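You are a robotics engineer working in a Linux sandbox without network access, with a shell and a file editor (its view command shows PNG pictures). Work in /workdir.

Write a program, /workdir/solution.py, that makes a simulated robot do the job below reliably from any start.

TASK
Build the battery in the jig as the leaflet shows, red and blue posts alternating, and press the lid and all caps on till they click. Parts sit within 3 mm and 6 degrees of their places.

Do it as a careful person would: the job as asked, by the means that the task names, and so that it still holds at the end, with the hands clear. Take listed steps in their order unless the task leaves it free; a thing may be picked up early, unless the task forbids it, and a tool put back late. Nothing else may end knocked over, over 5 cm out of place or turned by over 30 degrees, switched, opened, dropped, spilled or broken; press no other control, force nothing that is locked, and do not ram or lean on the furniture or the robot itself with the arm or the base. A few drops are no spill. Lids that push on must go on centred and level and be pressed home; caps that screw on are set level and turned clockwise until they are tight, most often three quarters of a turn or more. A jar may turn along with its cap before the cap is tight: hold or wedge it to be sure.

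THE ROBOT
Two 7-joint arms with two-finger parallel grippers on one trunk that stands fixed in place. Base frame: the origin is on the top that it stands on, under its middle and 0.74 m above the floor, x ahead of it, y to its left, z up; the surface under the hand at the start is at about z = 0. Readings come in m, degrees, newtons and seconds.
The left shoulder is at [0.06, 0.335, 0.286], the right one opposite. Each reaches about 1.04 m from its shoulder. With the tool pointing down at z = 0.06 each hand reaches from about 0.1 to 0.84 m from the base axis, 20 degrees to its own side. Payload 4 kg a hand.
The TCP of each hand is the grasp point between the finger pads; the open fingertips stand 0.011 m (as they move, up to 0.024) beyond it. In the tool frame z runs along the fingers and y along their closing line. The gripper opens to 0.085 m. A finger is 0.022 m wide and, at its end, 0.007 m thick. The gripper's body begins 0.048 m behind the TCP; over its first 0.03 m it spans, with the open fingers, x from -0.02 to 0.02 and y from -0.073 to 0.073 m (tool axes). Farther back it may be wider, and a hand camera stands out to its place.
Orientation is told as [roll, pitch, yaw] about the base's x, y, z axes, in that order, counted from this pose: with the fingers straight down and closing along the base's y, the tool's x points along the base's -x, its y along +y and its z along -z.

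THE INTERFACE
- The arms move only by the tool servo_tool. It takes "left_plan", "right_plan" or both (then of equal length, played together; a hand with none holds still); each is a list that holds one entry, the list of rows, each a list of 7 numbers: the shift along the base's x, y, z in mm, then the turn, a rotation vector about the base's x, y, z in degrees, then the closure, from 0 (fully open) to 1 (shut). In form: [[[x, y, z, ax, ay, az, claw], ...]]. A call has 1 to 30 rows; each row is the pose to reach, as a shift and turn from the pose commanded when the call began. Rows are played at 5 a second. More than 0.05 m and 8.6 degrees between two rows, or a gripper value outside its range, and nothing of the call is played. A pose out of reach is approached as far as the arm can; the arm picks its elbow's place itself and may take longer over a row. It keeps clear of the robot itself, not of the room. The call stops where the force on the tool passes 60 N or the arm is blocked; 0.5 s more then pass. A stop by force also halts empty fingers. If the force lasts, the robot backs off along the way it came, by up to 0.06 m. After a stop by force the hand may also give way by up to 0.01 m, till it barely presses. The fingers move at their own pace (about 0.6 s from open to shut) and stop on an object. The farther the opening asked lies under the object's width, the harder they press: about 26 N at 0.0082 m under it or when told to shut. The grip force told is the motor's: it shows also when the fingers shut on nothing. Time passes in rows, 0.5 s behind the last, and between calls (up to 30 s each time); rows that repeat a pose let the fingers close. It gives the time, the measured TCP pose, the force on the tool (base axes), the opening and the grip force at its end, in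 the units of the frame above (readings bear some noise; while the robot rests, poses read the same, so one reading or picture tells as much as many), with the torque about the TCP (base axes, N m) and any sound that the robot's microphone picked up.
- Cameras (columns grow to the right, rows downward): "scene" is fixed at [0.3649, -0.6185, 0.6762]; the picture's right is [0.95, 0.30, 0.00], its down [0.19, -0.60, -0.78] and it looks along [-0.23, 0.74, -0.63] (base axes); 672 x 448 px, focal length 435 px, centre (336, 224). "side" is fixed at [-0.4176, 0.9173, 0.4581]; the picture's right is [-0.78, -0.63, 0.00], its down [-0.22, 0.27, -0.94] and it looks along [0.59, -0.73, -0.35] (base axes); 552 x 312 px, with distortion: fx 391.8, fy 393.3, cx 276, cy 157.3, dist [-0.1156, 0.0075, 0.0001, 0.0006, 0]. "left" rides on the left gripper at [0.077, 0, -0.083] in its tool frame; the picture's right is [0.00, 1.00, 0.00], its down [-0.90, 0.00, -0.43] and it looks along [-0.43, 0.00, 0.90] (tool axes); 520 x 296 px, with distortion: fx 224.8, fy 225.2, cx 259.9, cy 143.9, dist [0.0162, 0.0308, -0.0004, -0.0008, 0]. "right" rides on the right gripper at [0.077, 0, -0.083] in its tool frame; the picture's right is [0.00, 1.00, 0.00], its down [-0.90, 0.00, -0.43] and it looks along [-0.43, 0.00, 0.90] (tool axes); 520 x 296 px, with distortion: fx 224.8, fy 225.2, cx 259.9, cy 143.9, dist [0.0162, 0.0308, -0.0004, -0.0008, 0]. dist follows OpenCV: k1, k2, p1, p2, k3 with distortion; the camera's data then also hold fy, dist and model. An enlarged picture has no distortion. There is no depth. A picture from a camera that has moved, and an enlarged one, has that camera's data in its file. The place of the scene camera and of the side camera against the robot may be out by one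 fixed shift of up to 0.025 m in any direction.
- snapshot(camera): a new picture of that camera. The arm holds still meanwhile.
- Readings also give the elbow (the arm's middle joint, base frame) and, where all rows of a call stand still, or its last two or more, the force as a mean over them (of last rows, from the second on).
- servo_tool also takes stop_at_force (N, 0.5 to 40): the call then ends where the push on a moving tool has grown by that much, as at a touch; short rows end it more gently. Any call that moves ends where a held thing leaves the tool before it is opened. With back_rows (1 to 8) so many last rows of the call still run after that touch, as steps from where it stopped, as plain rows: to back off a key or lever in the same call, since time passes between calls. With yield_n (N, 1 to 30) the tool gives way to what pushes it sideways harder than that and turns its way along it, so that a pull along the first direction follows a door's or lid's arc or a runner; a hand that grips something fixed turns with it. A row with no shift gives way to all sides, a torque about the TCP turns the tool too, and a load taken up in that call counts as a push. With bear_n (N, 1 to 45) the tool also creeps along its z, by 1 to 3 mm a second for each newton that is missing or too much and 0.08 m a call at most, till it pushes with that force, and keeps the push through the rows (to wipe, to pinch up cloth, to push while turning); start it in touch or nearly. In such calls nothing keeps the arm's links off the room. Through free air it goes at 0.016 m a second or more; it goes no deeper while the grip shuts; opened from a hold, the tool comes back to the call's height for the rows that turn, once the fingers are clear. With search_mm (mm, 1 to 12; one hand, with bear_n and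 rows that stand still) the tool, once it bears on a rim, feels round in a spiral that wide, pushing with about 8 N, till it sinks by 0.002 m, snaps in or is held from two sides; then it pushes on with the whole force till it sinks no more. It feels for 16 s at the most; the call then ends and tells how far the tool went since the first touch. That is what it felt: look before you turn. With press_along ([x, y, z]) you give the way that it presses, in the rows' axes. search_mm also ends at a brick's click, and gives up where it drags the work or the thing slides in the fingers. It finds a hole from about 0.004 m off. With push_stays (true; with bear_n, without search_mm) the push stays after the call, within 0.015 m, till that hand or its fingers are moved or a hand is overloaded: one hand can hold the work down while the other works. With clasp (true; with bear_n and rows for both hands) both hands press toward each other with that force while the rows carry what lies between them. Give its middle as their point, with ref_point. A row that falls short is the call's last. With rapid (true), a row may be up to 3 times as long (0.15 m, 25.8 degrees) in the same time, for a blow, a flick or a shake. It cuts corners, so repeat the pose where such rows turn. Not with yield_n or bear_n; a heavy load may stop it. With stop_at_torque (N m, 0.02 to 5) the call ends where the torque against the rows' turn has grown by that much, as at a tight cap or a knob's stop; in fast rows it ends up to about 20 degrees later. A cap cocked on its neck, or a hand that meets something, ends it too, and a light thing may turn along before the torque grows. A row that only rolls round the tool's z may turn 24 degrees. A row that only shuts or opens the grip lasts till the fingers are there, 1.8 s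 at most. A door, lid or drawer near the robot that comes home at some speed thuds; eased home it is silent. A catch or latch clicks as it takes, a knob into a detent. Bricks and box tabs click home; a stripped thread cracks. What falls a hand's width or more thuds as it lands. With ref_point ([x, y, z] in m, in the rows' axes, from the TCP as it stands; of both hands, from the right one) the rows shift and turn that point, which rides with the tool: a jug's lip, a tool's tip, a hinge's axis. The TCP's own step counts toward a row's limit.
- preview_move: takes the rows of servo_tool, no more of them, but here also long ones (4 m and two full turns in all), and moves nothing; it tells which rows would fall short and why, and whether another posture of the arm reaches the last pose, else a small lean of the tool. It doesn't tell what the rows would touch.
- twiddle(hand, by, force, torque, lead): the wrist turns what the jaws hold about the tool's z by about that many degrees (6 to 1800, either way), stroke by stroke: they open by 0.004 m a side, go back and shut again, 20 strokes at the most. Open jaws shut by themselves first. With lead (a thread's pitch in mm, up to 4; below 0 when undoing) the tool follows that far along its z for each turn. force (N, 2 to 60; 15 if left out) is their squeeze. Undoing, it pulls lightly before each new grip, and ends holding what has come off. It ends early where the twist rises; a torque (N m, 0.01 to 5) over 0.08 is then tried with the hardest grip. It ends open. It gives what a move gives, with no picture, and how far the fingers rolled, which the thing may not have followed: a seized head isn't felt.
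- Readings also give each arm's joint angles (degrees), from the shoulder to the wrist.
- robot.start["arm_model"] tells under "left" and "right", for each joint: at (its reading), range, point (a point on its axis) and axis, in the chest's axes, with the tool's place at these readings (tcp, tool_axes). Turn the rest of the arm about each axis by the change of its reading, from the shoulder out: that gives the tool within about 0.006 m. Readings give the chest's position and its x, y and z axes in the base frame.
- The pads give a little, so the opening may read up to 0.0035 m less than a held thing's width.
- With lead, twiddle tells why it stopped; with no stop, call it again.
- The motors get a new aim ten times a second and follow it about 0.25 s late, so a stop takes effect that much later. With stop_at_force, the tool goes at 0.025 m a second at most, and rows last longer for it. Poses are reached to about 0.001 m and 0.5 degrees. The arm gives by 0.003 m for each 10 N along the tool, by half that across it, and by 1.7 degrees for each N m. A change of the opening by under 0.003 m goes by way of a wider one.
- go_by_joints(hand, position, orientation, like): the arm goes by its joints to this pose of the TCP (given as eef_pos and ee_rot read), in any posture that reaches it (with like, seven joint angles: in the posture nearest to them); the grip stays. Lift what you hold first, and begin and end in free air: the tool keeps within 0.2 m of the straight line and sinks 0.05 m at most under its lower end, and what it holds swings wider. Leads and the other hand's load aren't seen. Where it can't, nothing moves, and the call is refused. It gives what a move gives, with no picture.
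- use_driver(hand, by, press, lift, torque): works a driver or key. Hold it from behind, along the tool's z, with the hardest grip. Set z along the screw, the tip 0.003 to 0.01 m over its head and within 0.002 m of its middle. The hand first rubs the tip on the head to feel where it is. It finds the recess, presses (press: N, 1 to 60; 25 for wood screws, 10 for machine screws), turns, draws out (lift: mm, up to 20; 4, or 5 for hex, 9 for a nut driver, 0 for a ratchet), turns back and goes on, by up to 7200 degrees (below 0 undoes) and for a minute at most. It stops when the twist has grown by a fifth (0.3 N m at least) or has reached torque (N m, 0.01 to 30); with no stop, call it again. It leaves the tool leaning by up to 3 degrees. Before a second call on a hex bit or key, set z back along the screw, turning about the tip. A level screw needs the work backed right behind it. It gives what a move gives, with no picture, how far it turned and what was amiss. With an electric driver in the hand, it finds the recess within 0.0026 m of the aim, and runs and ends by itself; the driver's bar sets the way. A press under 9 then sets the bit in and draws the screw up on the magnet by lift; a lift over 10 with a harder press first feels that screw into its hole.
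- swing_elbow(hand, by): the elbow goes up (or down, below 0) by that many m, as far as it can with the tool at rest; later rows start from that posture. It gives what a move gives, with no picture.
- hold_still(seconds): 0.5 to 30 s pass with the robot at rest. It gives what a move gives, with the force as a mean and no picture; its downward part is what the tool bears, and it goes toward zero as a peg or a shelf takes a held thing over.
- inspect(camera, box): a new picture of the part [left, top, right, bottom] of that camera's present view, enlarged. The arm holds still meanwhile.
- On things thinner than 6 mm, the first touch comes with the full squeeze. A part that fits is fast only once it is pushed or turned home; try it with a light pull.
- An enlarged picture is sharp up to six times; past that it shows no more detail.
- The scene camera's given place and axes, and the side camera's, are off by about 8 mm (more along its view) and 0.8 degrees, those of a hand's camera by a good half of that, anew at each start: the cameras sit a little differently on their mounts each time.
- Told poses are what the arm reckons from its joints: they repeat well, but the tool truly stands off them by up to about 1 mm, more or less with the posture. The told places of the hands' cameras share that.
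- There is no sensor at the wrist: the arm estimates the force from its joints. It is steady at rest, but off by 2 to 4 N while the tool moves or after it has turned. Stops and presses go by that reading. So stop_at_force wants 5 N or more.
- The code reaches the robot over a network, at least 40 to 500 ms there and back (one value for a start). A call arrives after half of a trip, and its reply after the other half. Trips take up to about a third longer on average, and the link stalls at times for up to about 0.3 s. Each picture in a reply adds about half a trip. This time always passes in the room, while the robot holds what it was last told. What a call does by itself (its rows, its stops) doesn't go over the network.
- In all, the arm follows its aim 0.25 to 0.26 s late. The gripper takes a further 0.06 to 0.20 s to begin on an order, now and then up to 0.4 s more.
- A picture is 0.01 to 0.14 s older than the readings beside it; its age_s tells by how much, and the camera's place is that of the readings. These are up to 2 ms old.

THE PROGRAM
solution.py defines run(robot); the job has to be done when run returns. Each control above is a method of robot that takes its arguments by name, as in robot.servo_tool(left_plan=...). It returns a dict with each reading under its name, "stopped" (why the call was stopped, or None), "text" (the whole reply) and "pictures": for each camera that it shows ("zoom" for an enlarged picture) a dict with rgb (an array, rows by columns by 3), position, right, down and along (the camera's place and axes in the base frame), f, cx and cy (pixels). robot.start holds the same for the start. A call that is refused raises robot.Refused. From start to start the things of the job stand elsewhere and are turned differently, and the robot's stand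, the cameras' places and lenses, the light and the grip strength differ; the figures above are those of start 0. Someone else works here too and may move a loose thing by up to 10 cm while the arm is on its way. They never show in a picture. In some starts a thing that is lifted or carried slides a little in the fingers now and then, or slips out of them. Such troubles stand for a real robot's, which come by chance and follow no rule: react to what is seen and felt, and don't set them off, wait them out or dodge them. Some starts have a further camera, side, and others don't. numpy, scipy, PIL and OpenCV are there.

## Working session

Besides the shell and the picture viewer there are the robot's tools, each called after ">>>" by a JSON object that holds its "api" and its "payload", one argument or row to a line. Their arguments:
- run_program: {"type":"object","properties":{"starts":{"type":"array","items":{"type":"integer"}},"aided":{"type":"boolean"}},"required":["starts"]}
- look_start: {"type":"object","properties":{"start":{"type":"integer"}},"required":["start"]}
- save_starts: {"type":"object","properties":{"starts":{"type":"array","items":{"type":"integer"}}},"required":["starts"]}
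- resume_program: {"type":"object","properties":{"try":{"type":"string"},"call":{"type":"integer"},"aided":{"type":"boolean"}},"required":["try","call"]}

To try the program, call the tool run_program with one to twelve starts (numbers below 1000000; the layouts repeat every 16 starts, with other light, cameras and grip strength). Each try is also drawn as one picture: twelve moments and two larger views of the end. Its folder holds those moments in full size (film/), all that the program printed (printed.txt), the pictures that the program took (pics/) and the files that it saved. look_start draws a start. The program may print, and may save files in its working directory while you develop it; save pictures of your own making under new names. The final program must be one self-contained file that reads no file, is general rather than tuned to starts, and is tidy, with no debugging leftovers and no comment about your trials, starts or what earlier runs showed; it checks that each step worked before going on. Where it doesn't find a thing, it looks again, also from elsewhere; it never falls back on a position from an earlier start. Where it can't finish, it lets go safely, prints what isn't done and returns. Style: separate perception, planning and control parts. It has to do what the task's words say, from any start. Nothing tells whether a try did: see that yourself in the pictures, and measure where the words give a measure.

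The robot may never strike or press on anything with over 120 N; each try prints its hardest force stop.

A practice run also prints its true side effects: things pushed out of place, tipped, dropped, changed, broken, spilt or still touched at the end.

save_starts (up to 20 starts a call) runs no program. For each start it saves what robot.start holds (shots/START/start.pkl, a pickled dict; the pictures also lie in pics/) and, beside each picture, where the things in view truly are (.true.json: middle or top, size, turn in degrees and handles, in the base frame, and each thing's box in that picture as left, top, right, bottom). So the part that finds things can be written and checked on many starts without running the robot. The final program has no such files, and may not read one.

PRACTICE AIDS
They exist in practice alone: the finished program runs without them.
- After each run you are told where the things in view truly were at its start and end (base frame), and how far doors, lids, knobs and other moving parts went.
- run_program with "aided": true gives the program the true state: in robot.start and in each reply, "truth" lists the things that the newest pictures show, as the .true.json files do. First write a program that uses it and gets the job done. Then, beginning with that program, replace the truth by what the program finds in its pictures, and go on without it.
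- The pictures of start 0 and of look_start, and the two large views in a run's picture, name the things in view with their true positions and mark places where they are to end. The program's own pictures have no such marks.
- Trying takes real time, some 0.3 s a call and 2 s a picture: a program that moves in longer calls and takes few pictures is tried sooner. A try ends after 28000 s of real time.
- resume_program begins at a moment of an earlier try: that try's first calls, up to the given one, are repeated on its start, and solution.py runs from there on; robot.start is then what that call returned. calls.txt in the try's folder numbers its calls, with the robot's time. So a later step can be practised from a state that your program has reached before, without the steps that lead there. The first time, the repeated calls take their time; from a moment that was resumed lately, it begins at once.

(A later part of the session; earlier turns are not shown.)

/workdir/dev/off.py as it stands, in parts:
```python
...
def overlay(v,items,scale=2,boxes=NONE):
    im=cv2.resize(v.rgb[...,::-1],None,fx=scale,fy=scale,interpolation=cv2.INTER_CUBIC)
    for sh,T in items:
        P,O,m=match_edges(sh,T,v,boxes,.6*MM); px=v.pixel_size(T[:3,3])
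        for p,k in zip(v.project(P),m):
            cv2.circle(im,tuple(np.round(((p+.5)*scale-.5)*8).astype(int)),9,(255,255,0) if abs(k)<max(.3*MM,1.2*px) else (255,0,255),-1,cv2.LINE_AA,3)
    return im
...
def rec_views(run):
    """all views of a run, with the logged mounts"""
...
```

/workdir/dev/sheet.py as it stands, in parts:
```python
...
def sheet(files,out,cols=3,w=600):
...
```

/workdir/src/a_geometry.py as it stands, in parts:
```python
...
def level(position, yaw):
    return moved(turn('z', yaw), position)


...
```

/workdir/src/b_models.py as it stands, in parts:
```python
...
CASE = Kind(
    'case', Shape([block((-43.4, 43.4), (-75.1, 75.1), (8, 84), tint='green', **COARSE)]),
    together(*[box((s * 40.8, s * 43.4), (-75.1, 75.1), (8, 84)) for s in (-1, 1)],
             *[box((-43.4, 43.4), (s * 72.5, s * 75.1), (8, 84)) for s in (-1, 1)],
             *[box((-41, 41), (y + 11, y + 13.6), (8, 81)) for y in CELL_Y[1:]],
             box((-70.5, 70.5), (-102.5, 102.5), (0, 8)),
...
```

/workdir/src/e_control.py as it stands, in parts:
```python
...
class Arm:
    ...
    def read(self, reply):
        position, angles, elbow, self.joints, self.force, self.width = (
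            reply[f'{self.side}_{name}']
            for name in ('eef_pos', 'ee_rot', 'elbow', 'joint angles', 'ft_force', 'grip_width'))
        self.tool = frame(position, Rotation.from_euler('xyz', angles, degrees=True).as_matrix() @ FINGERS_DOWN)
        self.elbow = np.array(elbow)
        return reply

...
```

```bash
cd /workdir && cat src/d_planning.py src/e_control.py src/f_job.py; cat build.py dev/wrap.py dev/off.py
```

```text
# ======================================================================================================
# Planning
# ======================================================================================================

class Chain:
    """One arm with its elbow at the top. A posture lists azimuth, shoulder, elbow, twist, bend and roll."""

    UPPER, FORE, HAND = 0.4208, 0.3143, 0.3095
    LOW = np.array([-150, 2, 15, -110, 12, -170])
    HIGH = np.array([150, 115, 142, 110, 112, 170])
    PACE = np.array([30, 30, 40, 45, 45, 45])

    def __init__(self, shoulder):
        self.shoulder = shoulder
        self.outward = np.sign(shoulder[1])
        self.column = placed(frame(shoulder * [1, 1, 0]), COLUMN)
        lattice = self.hovering(*np.array(list(itertools.product(
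            range(-112, 113, 14), (0.22, 0.32, 0.42, 0.52, 0.62), (0.16, 0.25, 0.35), (0, 25), range(-150, 151, 60)))).T)
        self.viewpoints = lattice[self.slack(self.posture(lattice)) > 10]

    def hovering(self, azimuth, radius, height, lean=0.0, roll=0.0):
        """Tool poses round the arm's base; without a roll the camera is on the outer side."""
        return (frame(self.shoulder * [1, 1, 0]) @ turn('z', azimuth) @ shift(radius, 0, height)
                @ turn('z', roll) @ turn('x', 180) @ turn('y', lean))

    def parked(self, roll=0.0):
        return self.hovering(60 * self.outward, 0.46, 0.35, roll=roll)

    def posture(self, tool):
        wrist = tool[..., :3, 3] - self.HAND * tool[..., :3, 2] - self.shoulder
        fold = (norm(wrist) ** 2 - self.UPPER ** 2 - self.FORE ** 2) / (2 * self.UPPER * self.FORE)
        elbow = np.arccos(np.clip(fold, -1, 1))
        shoulder = (np.arctan2(norm(wrist[..., :2]), wrist[..., 2])
                    - np.arctan2(self.FORE * np.sin(elbow), self.UPPER + self.FORE * np.cos(elbow)))
        azimuth = np.arctan2(wrist[..., 1], wrist[..., 0])
        hand = turn('y', -np.degrees(shoulder + elbow)) @ turn('z', -np.degrees(azimuth)) @ tool
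        twist = np.arctan2(hand[..., 1, 2], hand[..., 0, 2])
        bend = np.arccos(np.clip(hand[..., 2, 2], -1, 1))
        roll = np.arctan2(-hand[..., 2, 1], hand[..., 2, 0])
        return np.degrees(np.stack([azimuth, shoulder, elbow, twist, bend, roll], -1))

    def forward(self, posture):
        """The elbow's place and the tool's pose."""
        azimuth, shoulder, elbow, twist, bend, roll = np.moveaxis(posture, -1, 0)
        upper = frame(self.shoulder) @ turn('z', azimuth) @ turn('y', shoulder) @ shift(z=self.UPPER)
        fore = upper @ turn('y', elbow) @ shift(z=self.FORE)
        tool = fore @ turn('z', twist) @ turn('y', bend) @ shift(z=self.HAND) @ turn('z', roll + 180)
        return upper[..., :3, 3], tool

    def slack(self, posture):
        return np.minimum(posture - self.LOW, self.HIGH - posture).min(-1)

    def seconds(self, a, b):
        return norm((a - b) / self.PACE)

    def links(self, elbow, tool):
        wrist = tool[..., :3, 3] - self.HAND * tool[..., :3, 2]
        return together(rod(self.shoulder, elbow, 0.07), rod(elbow, wrist, 0.06))

    def body(self, tool, hand, elbow=None):
        elbow = self.forward(self.posture(tool))[0] if elbow is None else elbow
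        return np.concatenate([self.column, self.links(elbow, tool), placed(tool, hand)])


class Space:
    """The room that one arm has among the obstacles."""

    ROOMY = 0.035
    CRUISE = 0.07

    def __init__(self, chain, obstacles):
        self.chain, self.obstacles = chain, obstacles

    def clearance(self, tools, hand, far):
        """How far the arm keeps from everything at each tool pose; below zero where it cannot be."""
        postures = self.chain.posture(tools)
        hand = placed(tools, hand)
        links = self.chain.links(self.chain.forward(postures)[0], tools)
        able = (self.chain.slack(postures) > 0) & (bounds(hand)[0][..., 2].min(1) > 0)
        least = np.full(len(tools), -1.0)
        least[able] = np.minimum(gaps(hand[able], np.concatenate([self.obstacles, self.chain.column]), far),
                                 gaps(links[able], self.obstacles, far))
        return least

    def leg(self, a, b, step):
        return self.chain.forward(np.linspace(a, b, int(np.abs(b - a).max() / step) + 3))[1]

    def leg_cost(self, a, b, hand, allowed):
        tools = self.leg(a, b, 2.0)[1:-1]
        clear = self.clearance(tools, hand, self.ROOMY)
        if clear.min() < allowed:
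            return np.inf
        low = np.minimum(bounds(placed(tools, hand))[0][..., 2].min(1) / self.CRUISE, 1)
        return 0.2 + self.chain.seconds(a, b) * (1 + np.mean(25 * (1 - clear / self.ROOMY) ** 2 + 8 * (1 - low)))

    def waypoints(self, start, goal):
        """Poses over both ends of a way, and high ones all round the arm's base."""
        poses = []
        for end in (start, goal):
            away = unit((end[:3, 3] - self.chain.shoulder) * [1, 1, 0])
            for up, out in itertools.product((0.0, 0.04, 0.09, 0.16, 0.26), (-0.07, 0.0, 0.07)):
                poses += [moved(end, up * UP + out * away)] if up or out else []
            poses += [end @ shift(z=-back) for back in (0.05, 0.11)]
        for roll in self.chain.posture(np.array([start, goal]))[:, 5]:
            for radius, height in ((0.32, 0.2), (0.38, 0.36)):
                poses += list(self.chain.hovering(np.arange(-100, 101, 25), radius, height, roll=-roll))
        return np.array(poses)

    def route(self, start, goal, hand):
        """Closely spaced tool poses along a clear way, or None."""
        poses = np.concatenate([[start, goal], self.waypoints(start, goal)])
        clear = self.clearance(poses, hand, self.ROOMY)
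        allowed = np.clip(clear[:2].min() - MM, -0.02, 0)
        nodes = self.chain.posture(poses[(clear > 0) | (np.arange(len(poses)) < 2)])
        costs = 0.2 + self.chain.seconds(nodes[:, None], nodes[None])
        known = set()
        while True:
            total, towards = dijkstra(costs, indices=1, return_predecessors=True)
            if not np.isfinite(total[0]):
                return None
            legs = [(0, towards[0])]
            while legs[-1][1] != 1:
                legs.append((legs[-1][1], towards[legs[-1][1]]))
            if known.issuperset(legs):
                return np.concatenate([self.leg(nodes[a], nodes[b], 0.5) for a, b in legs])
            for a, b in set(legs) - known:
                costs[a, b] = costs[b, a] = self.leg_cost(nodes[a], nodes[b], hand, allowed)
                known |= {(a, b), (b, a)}


# ---- Where to look from -------------------------------------------------------------------------------

@dataclass(eq=False)
class Target:
    """A place that is to be seen from several sides and, if turning, with the hand turned differently."""

    point: np.ndarray
    radius: float
    wanted: int = 3
    turning: bool = False
    views: list = field(default_factory=list)

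    def worth(self, lenses):
        sight = lenses[:, :3, 3] - self.point
        novelty = np.ones(len(lenses))
        for view in self.views:
            novelty = np.minimum(novelty, angle_between(sight, view.eye - self.point) / 35)
            if self.turning:
                novelty = np.minimum(novelty, turn_between(lenses, view.pose) / 100)
        return (novelty > 0.45) * (angle_between(sight, UP) < 55) * (novelty * np.minimum(0.33 / norm(sight), 1)) ** 2


def best_viewpoint(space, camera, now, targets, boxes):
    """The value and the tool pose of the arm's best next view, and the targets that it shows."""
    chain, points = space.chain, np.array([target.point for target in targets])
    tools, lenses = chain.viewpoints, chain.viewpoints @ camera.on_tool
    pixels, depth = camera.pixels(tools, points)
    margin = (np.array([target.radius for target in targets]) * 0.8 * camera.focal / depth)[..., None]
    gains = np.stack([target.worth(lenses) for target in targets], 1)
    gains *= ((pixels > margin) & (pixels < camera.size * [1, 0.72] - margin)).all(-1)
    efforts = 4 + chain.seconds(chain.posture(tools), chain.posture(now))
    probes = (points[:, None] + np.array([[0, 0, 8], [7, 0, 4], [-7, 0, 4], [0, 7, 4], [0, -7, 4]]) * MM).reshape(-1, 3)
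    best = (0.0, None, [])
    for tried, k in enumerate(np.argsort(-gains.sum(1) / efforts)):
        if gains[k].sum() / efforts[k] <= best[0] * (1 + tried / 200):
            break
        hiding = np.concatenate([boxes, chain.body(tools[k], FINGERS)])
        share = 1 - blocked(probes, lenses[k, :3, 3], hiding).any(0).reshape(len(points), -1).mean(1)
        gain = gains[k] * (share > 0.5) * share ** 3
        if gain.sum() / efforts[k] > best[0] and space.clearance(tools[[k]], OPEN_HAND, 0.03)[0] > 0.02:
            best = (gain.sum() / efforts[k], tools[k], [t for t, g in zip(targets, gain) if g > 0.3 * gain.max()])
    return best
# ======================================================================================================
# Control
# ======================================================================================================

FINGERS_DOWN = np.diag([-1.0, 1.0, -1.0])


class Trouble(Exception):
    """A step did not go as planned."""


class Arm:
    """The motions and readings of one arm."""

    def __init__(self, robot, side):
        self.robot, self.side = robot, side
        axes = robot.start['arm_model'][side]['point']
        self.chain = Chain(np.add(robot.start['chest position'], [*axes[0][:2], axes[1][2]]))
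        self.read(robot.start)
        self.camera = Camera(robot.start['pictures'][side], self.tool)
        self.opening = OPEN
        self.load, self.hold = None, None

    def read(self, reply):
        position, angles, elbow, self.joints, self.force, self.width = (
            reply[f'{self.side}_{name}']
            for name in ('eef_pos', 'ee_rot', 'elbow', 'joint angles', 'ft_force', 'grip_width'))
        self.tool = frame(position, Rotation.from_euler('xyz', angles, degrees=True).as_matrix() @ FINGERS_DOWN)
        self.elbow = np.array(elbow)
        return reply

    def hand(self):
        """The boxes of the hand and of what it holds, in the tool's frame."""
        boxes = hand_boxes(min(self.width, OPEN), 0.0)
        return np.concatenate([boxes, placed(self.hold, self.load.kind.boxes)]) if self.load else boxes

    def body(self, pieces=None):
        return self.chain.body(self.tool, self.hand()[:pieces], self.elbow)

    def play(self, poses, **options):
        turns = Rotation.from_matrix(poses[:, :3, :3] @ self.tool[:3, :3].T).as_rotvec(degrees=True)
        rows = np.c_[(poses[:, :3, 3] - self.tool[:3, 3]) / MM, turns, np.full(len(poses), 1 - self.opening / OPEN)]
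        return self.read(self.robot.servo_tool(**{f'{self.side}_plan': [rows.tolist()]}, **options))

    def follow(self, way):
        """Moves along closely spaced poses, with a gentle start and end."""
        stride = 0.035 if self.load else 0.044
        effort = np.r_[0, np.cumsum(np.maximum(distance(way[1:], way[:-1]) / stride,
                                               turn_between(way[1:], way[:-1]) / 7.5) + 1e-9)]
        ends = np.linspace(0, effort[-1], int(effort[-1] / 22) + 2)
        for first, last in zip(ends, ends[1:]):
            count = int(last - first) + 1
            marks = first + (last - first) * np.r_[(np.arange(count) + 0.5) / count, 1, 1]
            reply = self.play(way[np.minimum(np.searchsorted(effort, marks), len(way) - 1)])
            if reply['stopped'] or 'out of reach' in reply['text']:
                raise Trouble(f"the {self.side} arm was held up: {reply['stopped'] or 'out of reach'}")
            if last < ends[-1]:
                self.raise_elbow()

    def glide(self, pose):
        self.follow(between(self.tool, pose, np.linspace(0, 1, 200)))

    def feel(self, pose, force=6.0):
        """Moves slowly to a pose till something pushes back. Tells whether it did, and whether something clicked."""
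        count = int(np.clip(distance(self.tool, pose) / (4 * MM) + 1, 2, 30))
        reply = self.play(between(self.tool, pose, np.arange(1, count + 1) / count), stop_at_force=force)
        if 'out of reach' in reply['text']:
            raise Trouble(f'the {self.side} arm cannot reach that far')
        return bool(reply['stopped']), any(sound in str(reply.get('heard')) for sound in ('snap', 'click'))

    def set_fingers(self, opening):
        self.opening = min(opening, OPEN)
        self.play(np.array([self.tool] * 2))

    def raise_elbow(self, beyond=30):
        """Brings the elbow back to the top where it has wandered."""
        if abs(self.joints[2]) > beyond and self.chain.posture(self.tool)[1] > 8:
            self.read(self.robot.swing_elbow(hand=self.side, by=0.3))

    def unwind(self, pose):
        """Goes by the joints to the standard posture for a pose."""
        posture, sense = self.chain.posture(pose), self.chain.outward
        like = np.insert(posture * [-sense, 1, 1, sense, 1, sense], 2, 0.0)
        angles = Rotation.from_matrix(pose[:3, :3] @ FINGERS_DOWN).as_euler('xyz', degrees=True)
        self.read(self.robot.go_by_joints(hand=self.side, position=pose[:3, 3].tolist(),
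                                          orientation=angles.tolist(), like=like.tolist()))

    def picture(self, point=None, radius=None):
        """The hand camera's whole view, or the part of it round a point."""
        half = middle = self.camera.size / 2
        if point is not None:
            (pixel,), (depth,) = self.camera.pixels(self.tool, point[None])
            ratio = norm(point - apply(self.tool, self.camera.on_tool[:3, 3])) / depth
            half = middle * np.clip(radius * ratio * self.camera.focal / depth / middle[1], 1 / 6, 1)
            middle = np.clip(pixel, half, self.camera.size - half)
        corners = np.rint(np.r_[middle - half, middle + half]).astype(int)
        return self.robot.inspect(camera=self.side, box=corners.tolist())['pictures']['zoom']


class Pilot:
    """Moves the two arms round the things on the bench and round each other."""

    HIGH = 0.36

    def __init__(self, robot, bench):
        self.robot, self.bench = robot, bench
        self.arms = [Arm(robot, 'left'), Arm(robot, 'right')]
        self.busy = self.arms[0]

    def other(self, arm):
        return self.arms[arm is self.arms[0]]

    def space(self, arm, *without, parked=True):
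        """The arm's room, with the other arm parked or as it stands."""
        other = self.other(arm)
        body = other.chain.body(other.chain.parked(), OPEN_HAND) if parked else other.body()
        return Space(arm.chain, np.concatenate([self.bench.boxes(arm.load, *without), self.bench.fence, body]))

    def get_ready(self):
        for arm in self.arms:
            if arm.tool[2, 3] < self.HIGH:
                arm.glide(moved(arm.tool, (self.HIGH - arm.tool[2, 3]) * UP))
            if arm.joints[1] > 0:
                arm.raise_elbow()
        for arm in self.arms:
            if abs(arm.joints[2]) > 30 or arm.chain.slack(arm.chain.posture(arm.tool)) < 0:
                arm.unwind(arm.chain.parked(-arm.chain.outward * np.clip(arm.joints[6], -120, 120)))

    def go(self, arm, goal):
        for last_try in (False, True):
            way = self.space(arm, parked=False).route(arm.tool, goal, arm.hand())
            if way is None:
                raise Trouble(f'the {arm.side} arm finds no way')
            try:
                arm.follow(way)
                return arm.raise_elbow()
            except Trouble as trouble:
                if last_try or 'out of reach' not in str(trouble):
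                    raise
                arm.raise_elbow(beyond=5)

    def park(self, arm):
        goal = arm.chain.parked(-np.clip(arm.chain.posture(arm.tool)[5], -150, 150))
        if distance(arm.tool, goal) > 0.01:
            self.go(arm, goal)

    def travel(self, arm, goal):
        """Takes an arm to a pose; the other one first parks if it is anywhere near the way."""
        chain, other = arm.chain, self.other(arm)
        elbows, tools = chain.forward(np.linspace(chain.posture(arm.tool), chain.posture(goal), 12))
        swept = np.concatenate([chain.links(elbows, tools), placed(tools, arm.hand())], 1)
        if gaps(swept, other.body()[len(COLUMN):], 0.15).min() < 0.15:
            self.park(other)
        self.busy = arm
        self.go(arm, goal)

    def look(self, arm, point=None, radius=None):
        robot = np.concatenate([arm.body(len(FINGERS)), self.other(arm).body()])
        return View(arm.picture(point, radius), arm.camera, robot)
# ======================================================================================================
# The job
# ======================================================================================================

class Scout:
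    """Finds the things on the bench with the hands' cameras."""

    def __init__(self, pilot, bench):
        self.pilot, self.bench = pilot, bench

    def sweep(self, radius=0.34):
        """Wide views from an arc round each arm's base."""
        views = []
        for arm in self.pilot.arms:
            roll = -120 * np.sign(arm.chain.posture(arm.tool)[5])
            tools = arm.chain.hovering(np.arange(-84, 109, 24) * arm.chain.outward, radius, Pilot.HIGH, 25, roll)
            for tool in tools[self.pilot.space(arm).clearance(tools, OPEN_HAND, 0.02) > 0.01]:
                self.pilot.travel(arm, tool)
                views.append(self.pilot.look(arm))
        return views

    def study(self, targets, arms=None):
        """Takes enlarged views of each target from several sides."""
        pilot = self.pilot
        while wanting := [target for target in targets if len(target.views) < target.wanted]:
            offers = []
            for arm in arms or pilot.arms:
                boxes = np.concatenate([self.bench.boxes(), pilot.other(arm).body()])
                value, tool, shown = best_viewpoint(pilot.space(arm), arm.camera, arm.tool, wanting, boxes)
                offers.append((value * (1 if arm is pilot.busy else 0.6), arm, tool, shown))
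            value, arm, tool, shown = max(offers, key=lambda offer: offer[0])
            if not shown:
                return
            pilot.travel(arm, tool)
            for target in shown:
                target.views.append(pilot.look(arm, target.point, target.radius))

    def calibrate(self, views):
        """Finds the case and, from views of it, how the hands' cameras truly sit."""
        rough = find_case(views)
        if rough.support < 0.2:
            raise Trouble('the case is not to be seen')
        for arm in self.pilot.arms[::-1]:
            target = Target(apply(rough.pose, [0, 0, 0.07]), 0.1, wanted=4, turning=True)
            self.study([target], [arm])
            views = views + target.views
        jig = placed(rough.pose, CASE.boxes[-5:])
        found = fit(CASE.shape, rough.pose, views, np.concatenate([MAST, jig]), 0.014, ON_BENCH,
                    cameras=[arm.camera for arm in self.pilot.arms])
        if found.support < 0.5:
            raise Trouble('the cameras do not agree on the case')
        return self.bench.add(CASE, label_to_front(found.pose, views, MAST))


def run(robot):
    bench = Bench()
    pilot = Pilot(robot, bench)
    scout = Scout(pilot, bench)
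    pilot.get_ready()
    scout.calibrate(scout.sweep())
import glob,sys
text='\n\n\n'.join(open(f).read().strip('\n') for f in sorted(glob.glob('/workdir/src/*.py')))+'\n'
if 'final' not in sys.argv:
    text+='\n\n'+open('/workdir/dev/wrap.py').read()
    for a in sys.argv[1:]: text+='\n\n'+open(f'/workdir/dev/{a}.py').read()
open('/workdir/solution.py','w').write(text); compile(text,'s','exec'); print(text.count('\n'),'lines')
# ---------------- development wrapper (not part of the final file)
import sys, pickle, time, traceback
np.set_printoptions(precision=4, suppress=True, linewidth=190)
_S = dict(t=0.0, n=0, pics=0, truth={})
def _p(T): 
    return f"[{T[0,3]*1e3:.1f} {T[1,3]*1e3:.1f} {T[2,3]*1e3:.1f} yaw {heading(T):.1f} tilt {angle_between(T[:3,2],UP):.1f}]"
def log(*a): print(f"{_S['t']:.0f}s #{_S['n']}", *a, file=_S.get('log', sys.stdout))
class _Rec:
    def __init__(s, robot):
        s.r = robot; s.start = robot.start; s.Refused = robot.Refused; s.f = open('rec.pkl', 'wb'); s.put('start', {}, robot.start)
    def put(s, name, kw, r):
        r = dict(r); r['pictures'] = {k: dict(p, rgb=cv2.imencode('.png', p['rgb'])[1]) for k, p in r.get('pictures', {}).items()}
        pickle.dump((name, kw, r), s.f); s.f.flush()
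    def __getattr__(s, name):
        def call(**kw):
            _S['n'] += 1
            try: r = getattr(s.r, name)(**kw)
            except s.Refused as e:
                log('REFUSED', name, e); s.put(name, kw, {'refused': str(e)}); raise
            s.put(name, kw, r); _S['t'] = r.get('time', _S['t'])
            extra = [l for l in r['text'].split('\n') if not l.startswith(('left_', 'right_', 'chest', 'time'))]
            if name == 'servo_tool' and extra:
                side = 'left' if 'left_plan' in kw else 'right'
                log('  reply', r[side + '_eef_pos'], 'F', r[side + '_ft_force'], 'w', r[side + '_grip_width'], ' | '.join(extra)[:230])
            elif name in ('swing_elbow', 'go_by_joints'): log('  ' + name, kw['hand'], r[kw['hand'] + '_joint angles'])
            return r
        return call
def _spy(owner, name, show):
    old = owner[name] if isinstance(owner, dict) else getattr(owner, name)
    def new(*a, **k):
        t = time.process_time(); r = old(*a, **k); m = show(r, *a, **k)
        if m: log(name, m, f'cpu {time.process_time()-t:.1f}' if time.process_time() - t > .5 else '')
        return r
    owner.__setitem__(name, new) if isinstance(owner, dict) else setattr(owner, name, new)
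_G = globals()
_spy(Bench, 'add', lambda r, *a: f'{r.kind.name} {_p(r.pose)}')
_spy(Pilot, 'go', lambda r, s, arm, goal: f'{arm.side} {_p(arm.tool)} q {np.round(arm.joints).astype(int)}')
_spy(_G, 'find_case', lambda r, *a: f'{_p(r.pose)} {r.support:.2f}')
_spy(Scout, 'calibrate', lambda r, s, v: str([(a.camera.mount * 1e3).round(1) for a in s.pilot.arms]))
_spy(Trouble, '__init__', lambda r, s, m: 'TROUBLE ' + m)
_run = run
def run(robot):
    _S['log'] = open('log.txt', 'w', buffering=1)
    try: _run(_Rec(robot))
    except BaseException: log(traceback.format_exc()); raise
    log('END cpu', round(time.process_time()))
# offline helpers on top of the final modules
import sys,os,pickle,time,glob,json
sys.path.insert(0,'/workdir/dev')
for _f in sorted(glob.glob('/workdir/src/*.py')): exec(compile(open(_f).read(),_f,'exec'))
from sheet import sheet
np.set_printoptions(precision=4,suppress=True,linewidth=170)
NONE=np.zeros((0,5,4))
def old_views(run):
    ps=pickle.load(open(f'/workdir/runs/{run}/pics.pkl','rb')); cams={}; out=[]
    for p in ps:
        if p['cam'] not in('left','right'): continue
        tool=p['tool'] if 'tool' in p else frame(p['read'][p['cam']+'_eef_pos'],Rotation.from_euler('xyz',p['read'][p['cam']+'_ee_rot'],degrees=True).as_matrix()@np.diag([-1.,1,-1]))
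        w=p['read'][p['cam']+'_grip_width'] if 'read' in p else .085
        c=cams.setdefault(p['cam'],Camera(p,tool)); v=View(p,c,placed(tool,hand_boxes(w,0.)[:7])); v.tag=p['tag']; v.tool=tool; v.width=w; out.append(v)
    return out,cams
def overlay(v,items,scale=2,boxes=NONE):
    im=cv2.resize(v.rgb[...,::-1],None,fx=scale,fy=scale,interpolation=cv2.INTER_CUBIC)
    for sh,T in items:
        P,O,m=match_edges(sh,T,v,boxes,.6*MM); px=v.pixel_size(T[:3,3])
        for p,k in zip(v.project(P),m):
            cv2.circle(im,tuple(np.round(((p+.5)*scale-.5)*8).astype(int)),9,(255,255,0) if abs(k)<max(.3*MM,1.2*px) else (255,0,255),-1,cv2.LINE_AA,3)
    return im
def records(run):
    out=[]
    with open(f'/workdir/runs/{run}/rec.pkl','rb') as f:
        while True:
            try: out.append(pickle.load(f))
            except Exception: return out
def decode(r): return dict(r,pictures={k:dict(p,rgb=cv2.imdecode(p['rgb'],1)) for k,p in r['pictures'].items()})
class Replay:
    class Refused(Exception): pass
    def __init__(s,run): s.rec=records(run); s.start=decode(s.rec[0][2]); s.i=0
    def __getattr__(s,name):
        def call(**kw):
            s.i+=1; n,k,r=s.rec[s.i]; assert n==name,(s.i,n,name)
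            if 'refused' in r: raise s.Refused(r['refused'])
            return decode(r)
        return call
def rec_views(run):
    """all views of a run, with the logged mounts"""
    rp=Replay(run); bench=Bench(); pilot=Pilot(rp,bench); vs=[]
    for i,(n,kw,r) in enumerate(rp.rec):
        if 'left_eef_pos' in r:
            for a in pilot.arms: a.read(r)
        if n=='inspect':
            a=pilot.arms[kw['camera']=='right']
            v=View(decode(r)['pictures']['zoom'],a.camera,np.concatenate([a.body(len(FINGERS)),pilot.other(a).body()])); v.n=i; v.tool=a.tool; v.width=a.width; v.wide=kw['box'][2]-kw['box'][0]>=519; vs.append(v)
    for l in open(f'/workdir/runs/{run}/log.txt'):
        if ' calibrate [' in l:
            for a,m in zip(pilot.arms,eval(l[l.index('['):l.rindex(']')+1].replace('array','np.array'))): a.camera.mount=m*1e-3
    return vs,pilot,bench
```

```bash
cd /workdir && sed -i "s/l.startswith(('left_', 'right_', 'chest', 'time'))/l.startswith(('left_', 'right_', 'chest', 'time', 'left joints', 'right joints'))/" dev/wrap.py && cat dev/sheet.py && cat dev/fit0.py | head -120 && ls runs && cat > dev/t2.py <<'E'
exec(open('/workdir/dev/off.py').read())
vs,pilot,bench=rec_views('011_start13')
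print(len(vs),[v.rgb.shape for v in vs[:2]])
z=[v for v in vs if not v.wide]
sheet([overlay(v,[(CASE.shape,level([.2,-.1,0],0))],1) for v in z],4,480,'dev/a.png')
E
python3 dev/t2.py
```

```text
import sys,cv2,glob,numpy as np,os
def sheet(files,out,cols=3,w=600):
    ims=[]
    for f in files:
        im=cv2.imread(f) if isinstance(f,str) else f
        h=int(w*296/520); s=min(w/im.shape[1],h/im.shape[0]); im=cv2.resize(im,None,fx=s,fy=s,interpolation=cv2.INTER_AREA if s<1 else cv2.INTER_CUBIC)
        c=np.zeros((h+2,w+2,3),np.uint8); c[:im.shape[0],:im.shape[1]]=im[:h+2,:w+2]
        if isinstance(f,str): cv2.putText(c,os.path.basename(f)[:-4],(4,14),0,.45,(255,0,255),1)
        ims.append(c)
    while len(ims)%cols: ims.append(ims[0]*0)
    cv2.imwrite(out,np.vstack([np.hstack(ims[i:i+cols]) for i in range(0,len(ims),cols)]))
if __name__=='__main__':
    d=sys.argv[1]; a=int(sys.argv[2]); b=int(sys.argv[3]); cols=int(sys.argv[4]) if len(sys.argv)>4 else 3; w=int(sys.argv[5]) if len(sys.argv)>5 else 520
    f=sorted([x for x in glob.glob(d+'/pics/*.png') if not os.path.basename(x).startswith('000')],key=lambda x:int(os.path.basename(x).split('_')[0]))
    print(len(f)); sheet(f[a:b],sys.argv[6] if len(sys.argv)>6 else '/workdir/dev/a.png',cols,w)
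# offline measuring tools
import sys; sys.path.insert(0,'/workdir/src'); sys.path.insert(0,'/workdir/dev')
from a_geometry import *
import pickle
from scipy.spatial import cKDTree
from scipy.optimize import least_squares
from sheet import sheet
np.set_printoptions(precision=4,suppress=True,linewidth=170)
HUES={'yellow':(46,19),'red':(2,16),'blue':(220,24),'green':(122,32)}
class V:
    def __init__(s,p):
        s.p=p; s.cam=p.get('cam'); s.rgb=p['rgb']; s.f=p['f']; s.c=np.array([p['cx'],p['cy']])-.5
        u,_,vt=np.linalg.svd(np.c_[p['right'],p['down'],p['along']]); s.told=frame(p['position'],u@vt); s.pose=s.told
        s.img=cv2.GaussianBlur(s.rgb.astype(np.float32),(0,0),.7)
        h,sa,v=cv2.split(cv2.cvtColor(s.img,cv2.COLOR_RGB2HSV))
        s.tint={k:(sa*v/(v+10)*np.clip((w+5-abs(wrap(h-c)))/5,0,1)).astype(np.float32) for k,(c,w) in HUES.items()}
    def proj(s,X,pose=None):
        c=apply(inverse(s.pose if pose is None else pose),X); return c[...,:2]/c[...,2:]*s.f+s.c
    def ray(s,uv): return unit(np.r_[(np.array(uv)-s.c)/s.f,1]@s.pose[:3,:3].T)
    def onz(s,uv,z): d=s.ray(uv); o=s.pose[:3,3]; return o+d*(z-o[2])/d[2]
def tri(obs):
    A=np.zeros((3,3));b=np.zeros(3)
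    for v,uv in obs:
        d=v.ray(uv);M=np.eye(3)-np.outer(d,d);A+=M;b+=M@v.pose[:3,3]
    X=np.linalg.solve(A,b); return X,[round(float(norm(v.proj(X)-uv)),1) for v,uv in obs]
def contour(shape,T,v,cam=None):
    cam=v.pose if cam is None else cam
    X,O,t=shape.edges(apply(inverse(T),cam[:3,3]))
    a=v.proj(apply(T,X),cam); tang=np.cross(O,unit(apply(inverse(T),cam[:3,3])-X))
    d=unit(v.proj(apply(T,X+1e-4*tang),cam)-a); n=np.c_[d[:,1],-d[:,0]]
    n*=np.sign(((v.proj(apply(T,X+1e-4*O),cam)-a)*n).sum(1))[:,None]
    return a,n,t
def match(v,a,n,t,r):
    s=np.arange(-r-1,r+1.01,.5); g=(a[:,None]+s[None,:,None]*n[:,None]).astype(np.float32)
    H,W=v.img.shape[:2]; ok=(g[...,0].min(1)>1)&(g[...,0].max(1)<W-2)&(g[...,1].min(1)>1)&(g[...,1].max(1)<H-2)
    tg=np.c_[-n[:,1],n[:,0]].astype(np.float32)[:,None]
    pr=sum(cv2.remap(v.img,g+k*tg,None,cv2.INTER_CUBIC) for k in(-1,0,1))/3
    G=norm(pr[:,2:]-pr[:,:-2]); ss=s[1:-1]; sc=G/(G+15)
    for k in set(t)-{''}:
        m=t==k; gi=g[m][:,1:-1]; nn=n[m][:,None].astype(np.float32)
        d=cv2.remap(v.tint[k],gi-2.5*nn,None,cv2.INTER_LINEAR)-cv2.remap(v.tint[k],gi+2.5*nn,None,cv2.INTER_LINEAR)
        sc[m]*=np.clip(d/.35,0.0,1)
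    pk=np.zeros_like(G,bool); pk[:,1:-1]=(G[:,1:-1]>=G[:,2:])&(G[:,1:-1]>G[:,:-2])
    sc=sc*pk; i=np.clip((sc*np.exp(-.5*(ss/(r*.7))**2)).argmax(1),1,len(ss)-2); j=np.arange(len(a))
    off=ss[i]+.25*(G[j,i-1]-G[j,i+1])/np.minimum(G[j,i-1]+G[j,i+1]-2*G[j,i],-1e-6)
    ok&=sc[j,i]>.25
    return (a+off[:,None]*n)[ok],n[ok],np.nonzero(ok)[0]
def overlay(v,items,scale=2):
    im=cv2.resize(v.rgb[...,::-1],None,fx=scale,fy=scale,interpolation=cv2.INTER_CUBIC)
    for sh,T in items:
        a,n,t=contour(sh,T,v)
        for p,k in zip(a,t):
            if abs(p).max()<3000: cv2.circle(im,tuple(np.round(((p+.5)*scale-.5)*8).astype(int)),6,(255,0,255) if k else (255,255,0),-1,cv2.LINE_AA,3)
    return im
def measure(make,dims,T,views,free=(0,1,2,5),calib=False,ranges=(12,8,5,3,2,2),fixed=(),vs=.4,verbose=True):
    """fit pose, dims (dict, mm), per-view shifts and optionally the hand-eye corrections"""
    dims=dict(dims); cams=sorted({v.cam for v in views}) if calib else []
    base=[v.told if calib else v.pose for v in views]; he={c:step_of(inverse([v for v in views if v.cam==c][0].told)@[v for v in views if v.cam==c][0].pose) for c in cams}; off=np.zeros((len(views),3)); d0=dict(dims)
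    for it,r in enumerate(ranges):
        names=[k for k in dims if k not in fixed]
        sh=make(**dims); shs=[make(**{**dims,k:dims[k]+.02}) for k in names]
        N=len(free)+len(names)+6*len(cams)+3*len(views); Js=[];rs=[]
        for vi,v in enumerate(views):
            campose=lambda h=None,o=off[vi]: moved(base[vi]@(motion(he[v.cam] if h is None else h) if calib else np.eye(4)),o)
            cam=campose(); a,n,t=contour(sh,T,v,cam); m,n,idx=match(v,a,n,t,r)
            if len(idx)<3: continue
            X=sh.edges(apply(inverse(T),cam[:3,3]))[0][idx]; a=a[idx]; J=np.zeros((len(a),N)); dot=lambda b:((b-a)*n).sum(1)
            for c,k in enumerate(free):
                e=np.zeros(6);e[k]=1e-5; J[:,c]=dot(v.proj(apply(T@motion(e),X),cam))*100
            for c,s2 in enumerate(shs):
                X2=s2.samples[:,:3]; dd,ii=cKDTree(X2).query(X); J[:,len(free)+c]=np.clip(dot(v.proj(apply(T,X2[ii]),cam))/.02,-40,40)
            o=len(free)+len(names); W=apply(T,X)
            if calib:
                for k in range(6):
                    e=np.zeros(6);e[k]=1e-5; J[:,o+6*cams.index(v.cam)+k]=dot(v.proj(W,campose(he[v.cam]+e)))*100
            o+=6*len(cams)
            for k in range(3):
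                e=np.zeros(3);e[k]=1e-5; J[:,o+3*vi+k]=dot(v.proj(W,campose(None,off[vi]+e)))*100
            Js.append(J);rs.append(dot(m))
        J=np.vstack(Js);res=np.concatenate(rs); x=np.zeros(N)
        pw=np.r_[np.full(len(free),1e-4),np.full(len(names),1/3.**2 if it else 100),np.tile([1/25]*3+[1/64]*3,len(cams)),np.full(3*len(views),1/vs**2)]*max(r,2)**2
        x0=np.r_[np.zeros(len(free)),[dims[k]-d0[k] for k in names],np.concatenate([he[c] for c in cams]+[[]])*1e3,off.ravel()*1e3]
        for sg in np.geomspace(r,max(r/5,.5),8):
            w=1/(1+((res-J@x)/sg)**2)**2
            x=np.linalg.solve(J.T@(J*w[:,None])+np.diag(pw),J.T@(w*res)-pw*x0)
        e=np.zeros(6);e[list(free)]=x[:len(free)]*1e-3;T=T@motion(e);o=len(free)
        for c,k in enumerate(names): dims[k]+=x[o+c]
        o+=len(names)
        for c in cams: he[c]=he[c]+x[o:o+6]*1e-3;o+=6
        off+=x[o:].reshape(-1,3)*1e-3
    for vi,v in enumerate(views): v.pose=moved(base[vi]@(motion(he[v.cam]) if calib else np.eye(4)),off[vi])
    if verbose:
        print('n',len(res),'med',np.median(abs(res-J@x)).round(2),'pos',T[:3,3]*1e3,'yaw',heading(T).round(2),'z',T[:3,2],'off rms',(off.std(0)*1e3).round(2))
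        print({k:round(float(x),2) for k,x in dims.items()},{c:(h*1e3).round(2).tolist() for c,h in he.items()})
    return T,dims,he,off
def load(run,he=None):
    vs=[V(p) for p in pickle.load(open(f'/workdir/runs/{run}/pics.pkl','rb'))]
    if he:
        for v in vs:
            if v.cam in he: v.pose=v.told@motion(he[v.cam])
    return vs
002_start2
003_start2
004_start11
005_start1
005_start10
005_start12
005_start13
005_start3
005_start5
005_start7
005_start9
006_start2
007_start3
008_start3
009_start3
010_start13
011_start0
011_start13
011_start5
011_start7
26 [(295, 520, 3), (295, 520, 3)]Traceback (most recent call last):
  File "/workdir/dev/t2.py", line 5, in <module>
    sheet([overlay(v,[(CASE.shape,level([.2,-.1,0],0))],1) for v in z],4,480,'dev/a.png')
    ~~~~~^^^^^^^^^^^^^^^^^^^^^^^^^^^^^^^^^^^^^^^^^^^^^^^^^^^^^^^^^^^^^^^^^^^^^^^^^^^^^^^^
  File "/workdir/dev/sheet.py", line 6, in sheet
    h=int(w*296/520); s=min(w/im.shape[1],h/im.shape[0]); im=cv2.resize(im,None,fx=s,fy=s,interpolation=cv2.INTER_AREA if s<1 else cv2.INTER_CUBIC)
          ~~~~~^~~~
TypeError: unsupported operand type(s) for /: 'str' and 'int'
```

View /workdir/start0/pics/000_scene.png

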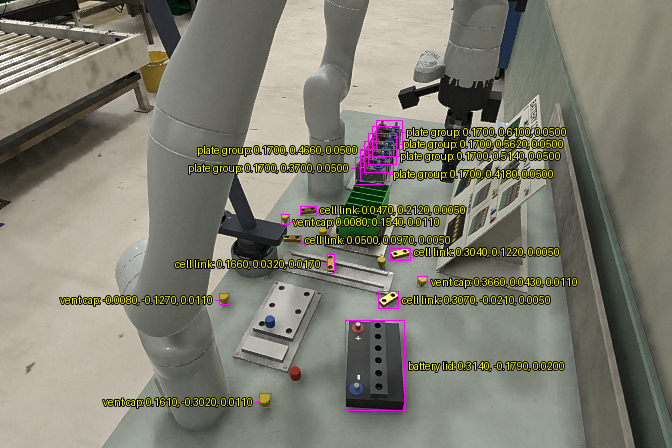

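```bash
cd /workdir && sed -i "s|,4,480,'dev/a.png')|,'dev/a.png',3,520)|" dev/t2.py && python3 dev/t2.py
```

```text
26 [(295, 520, 3), (295, 520, 3)]
```

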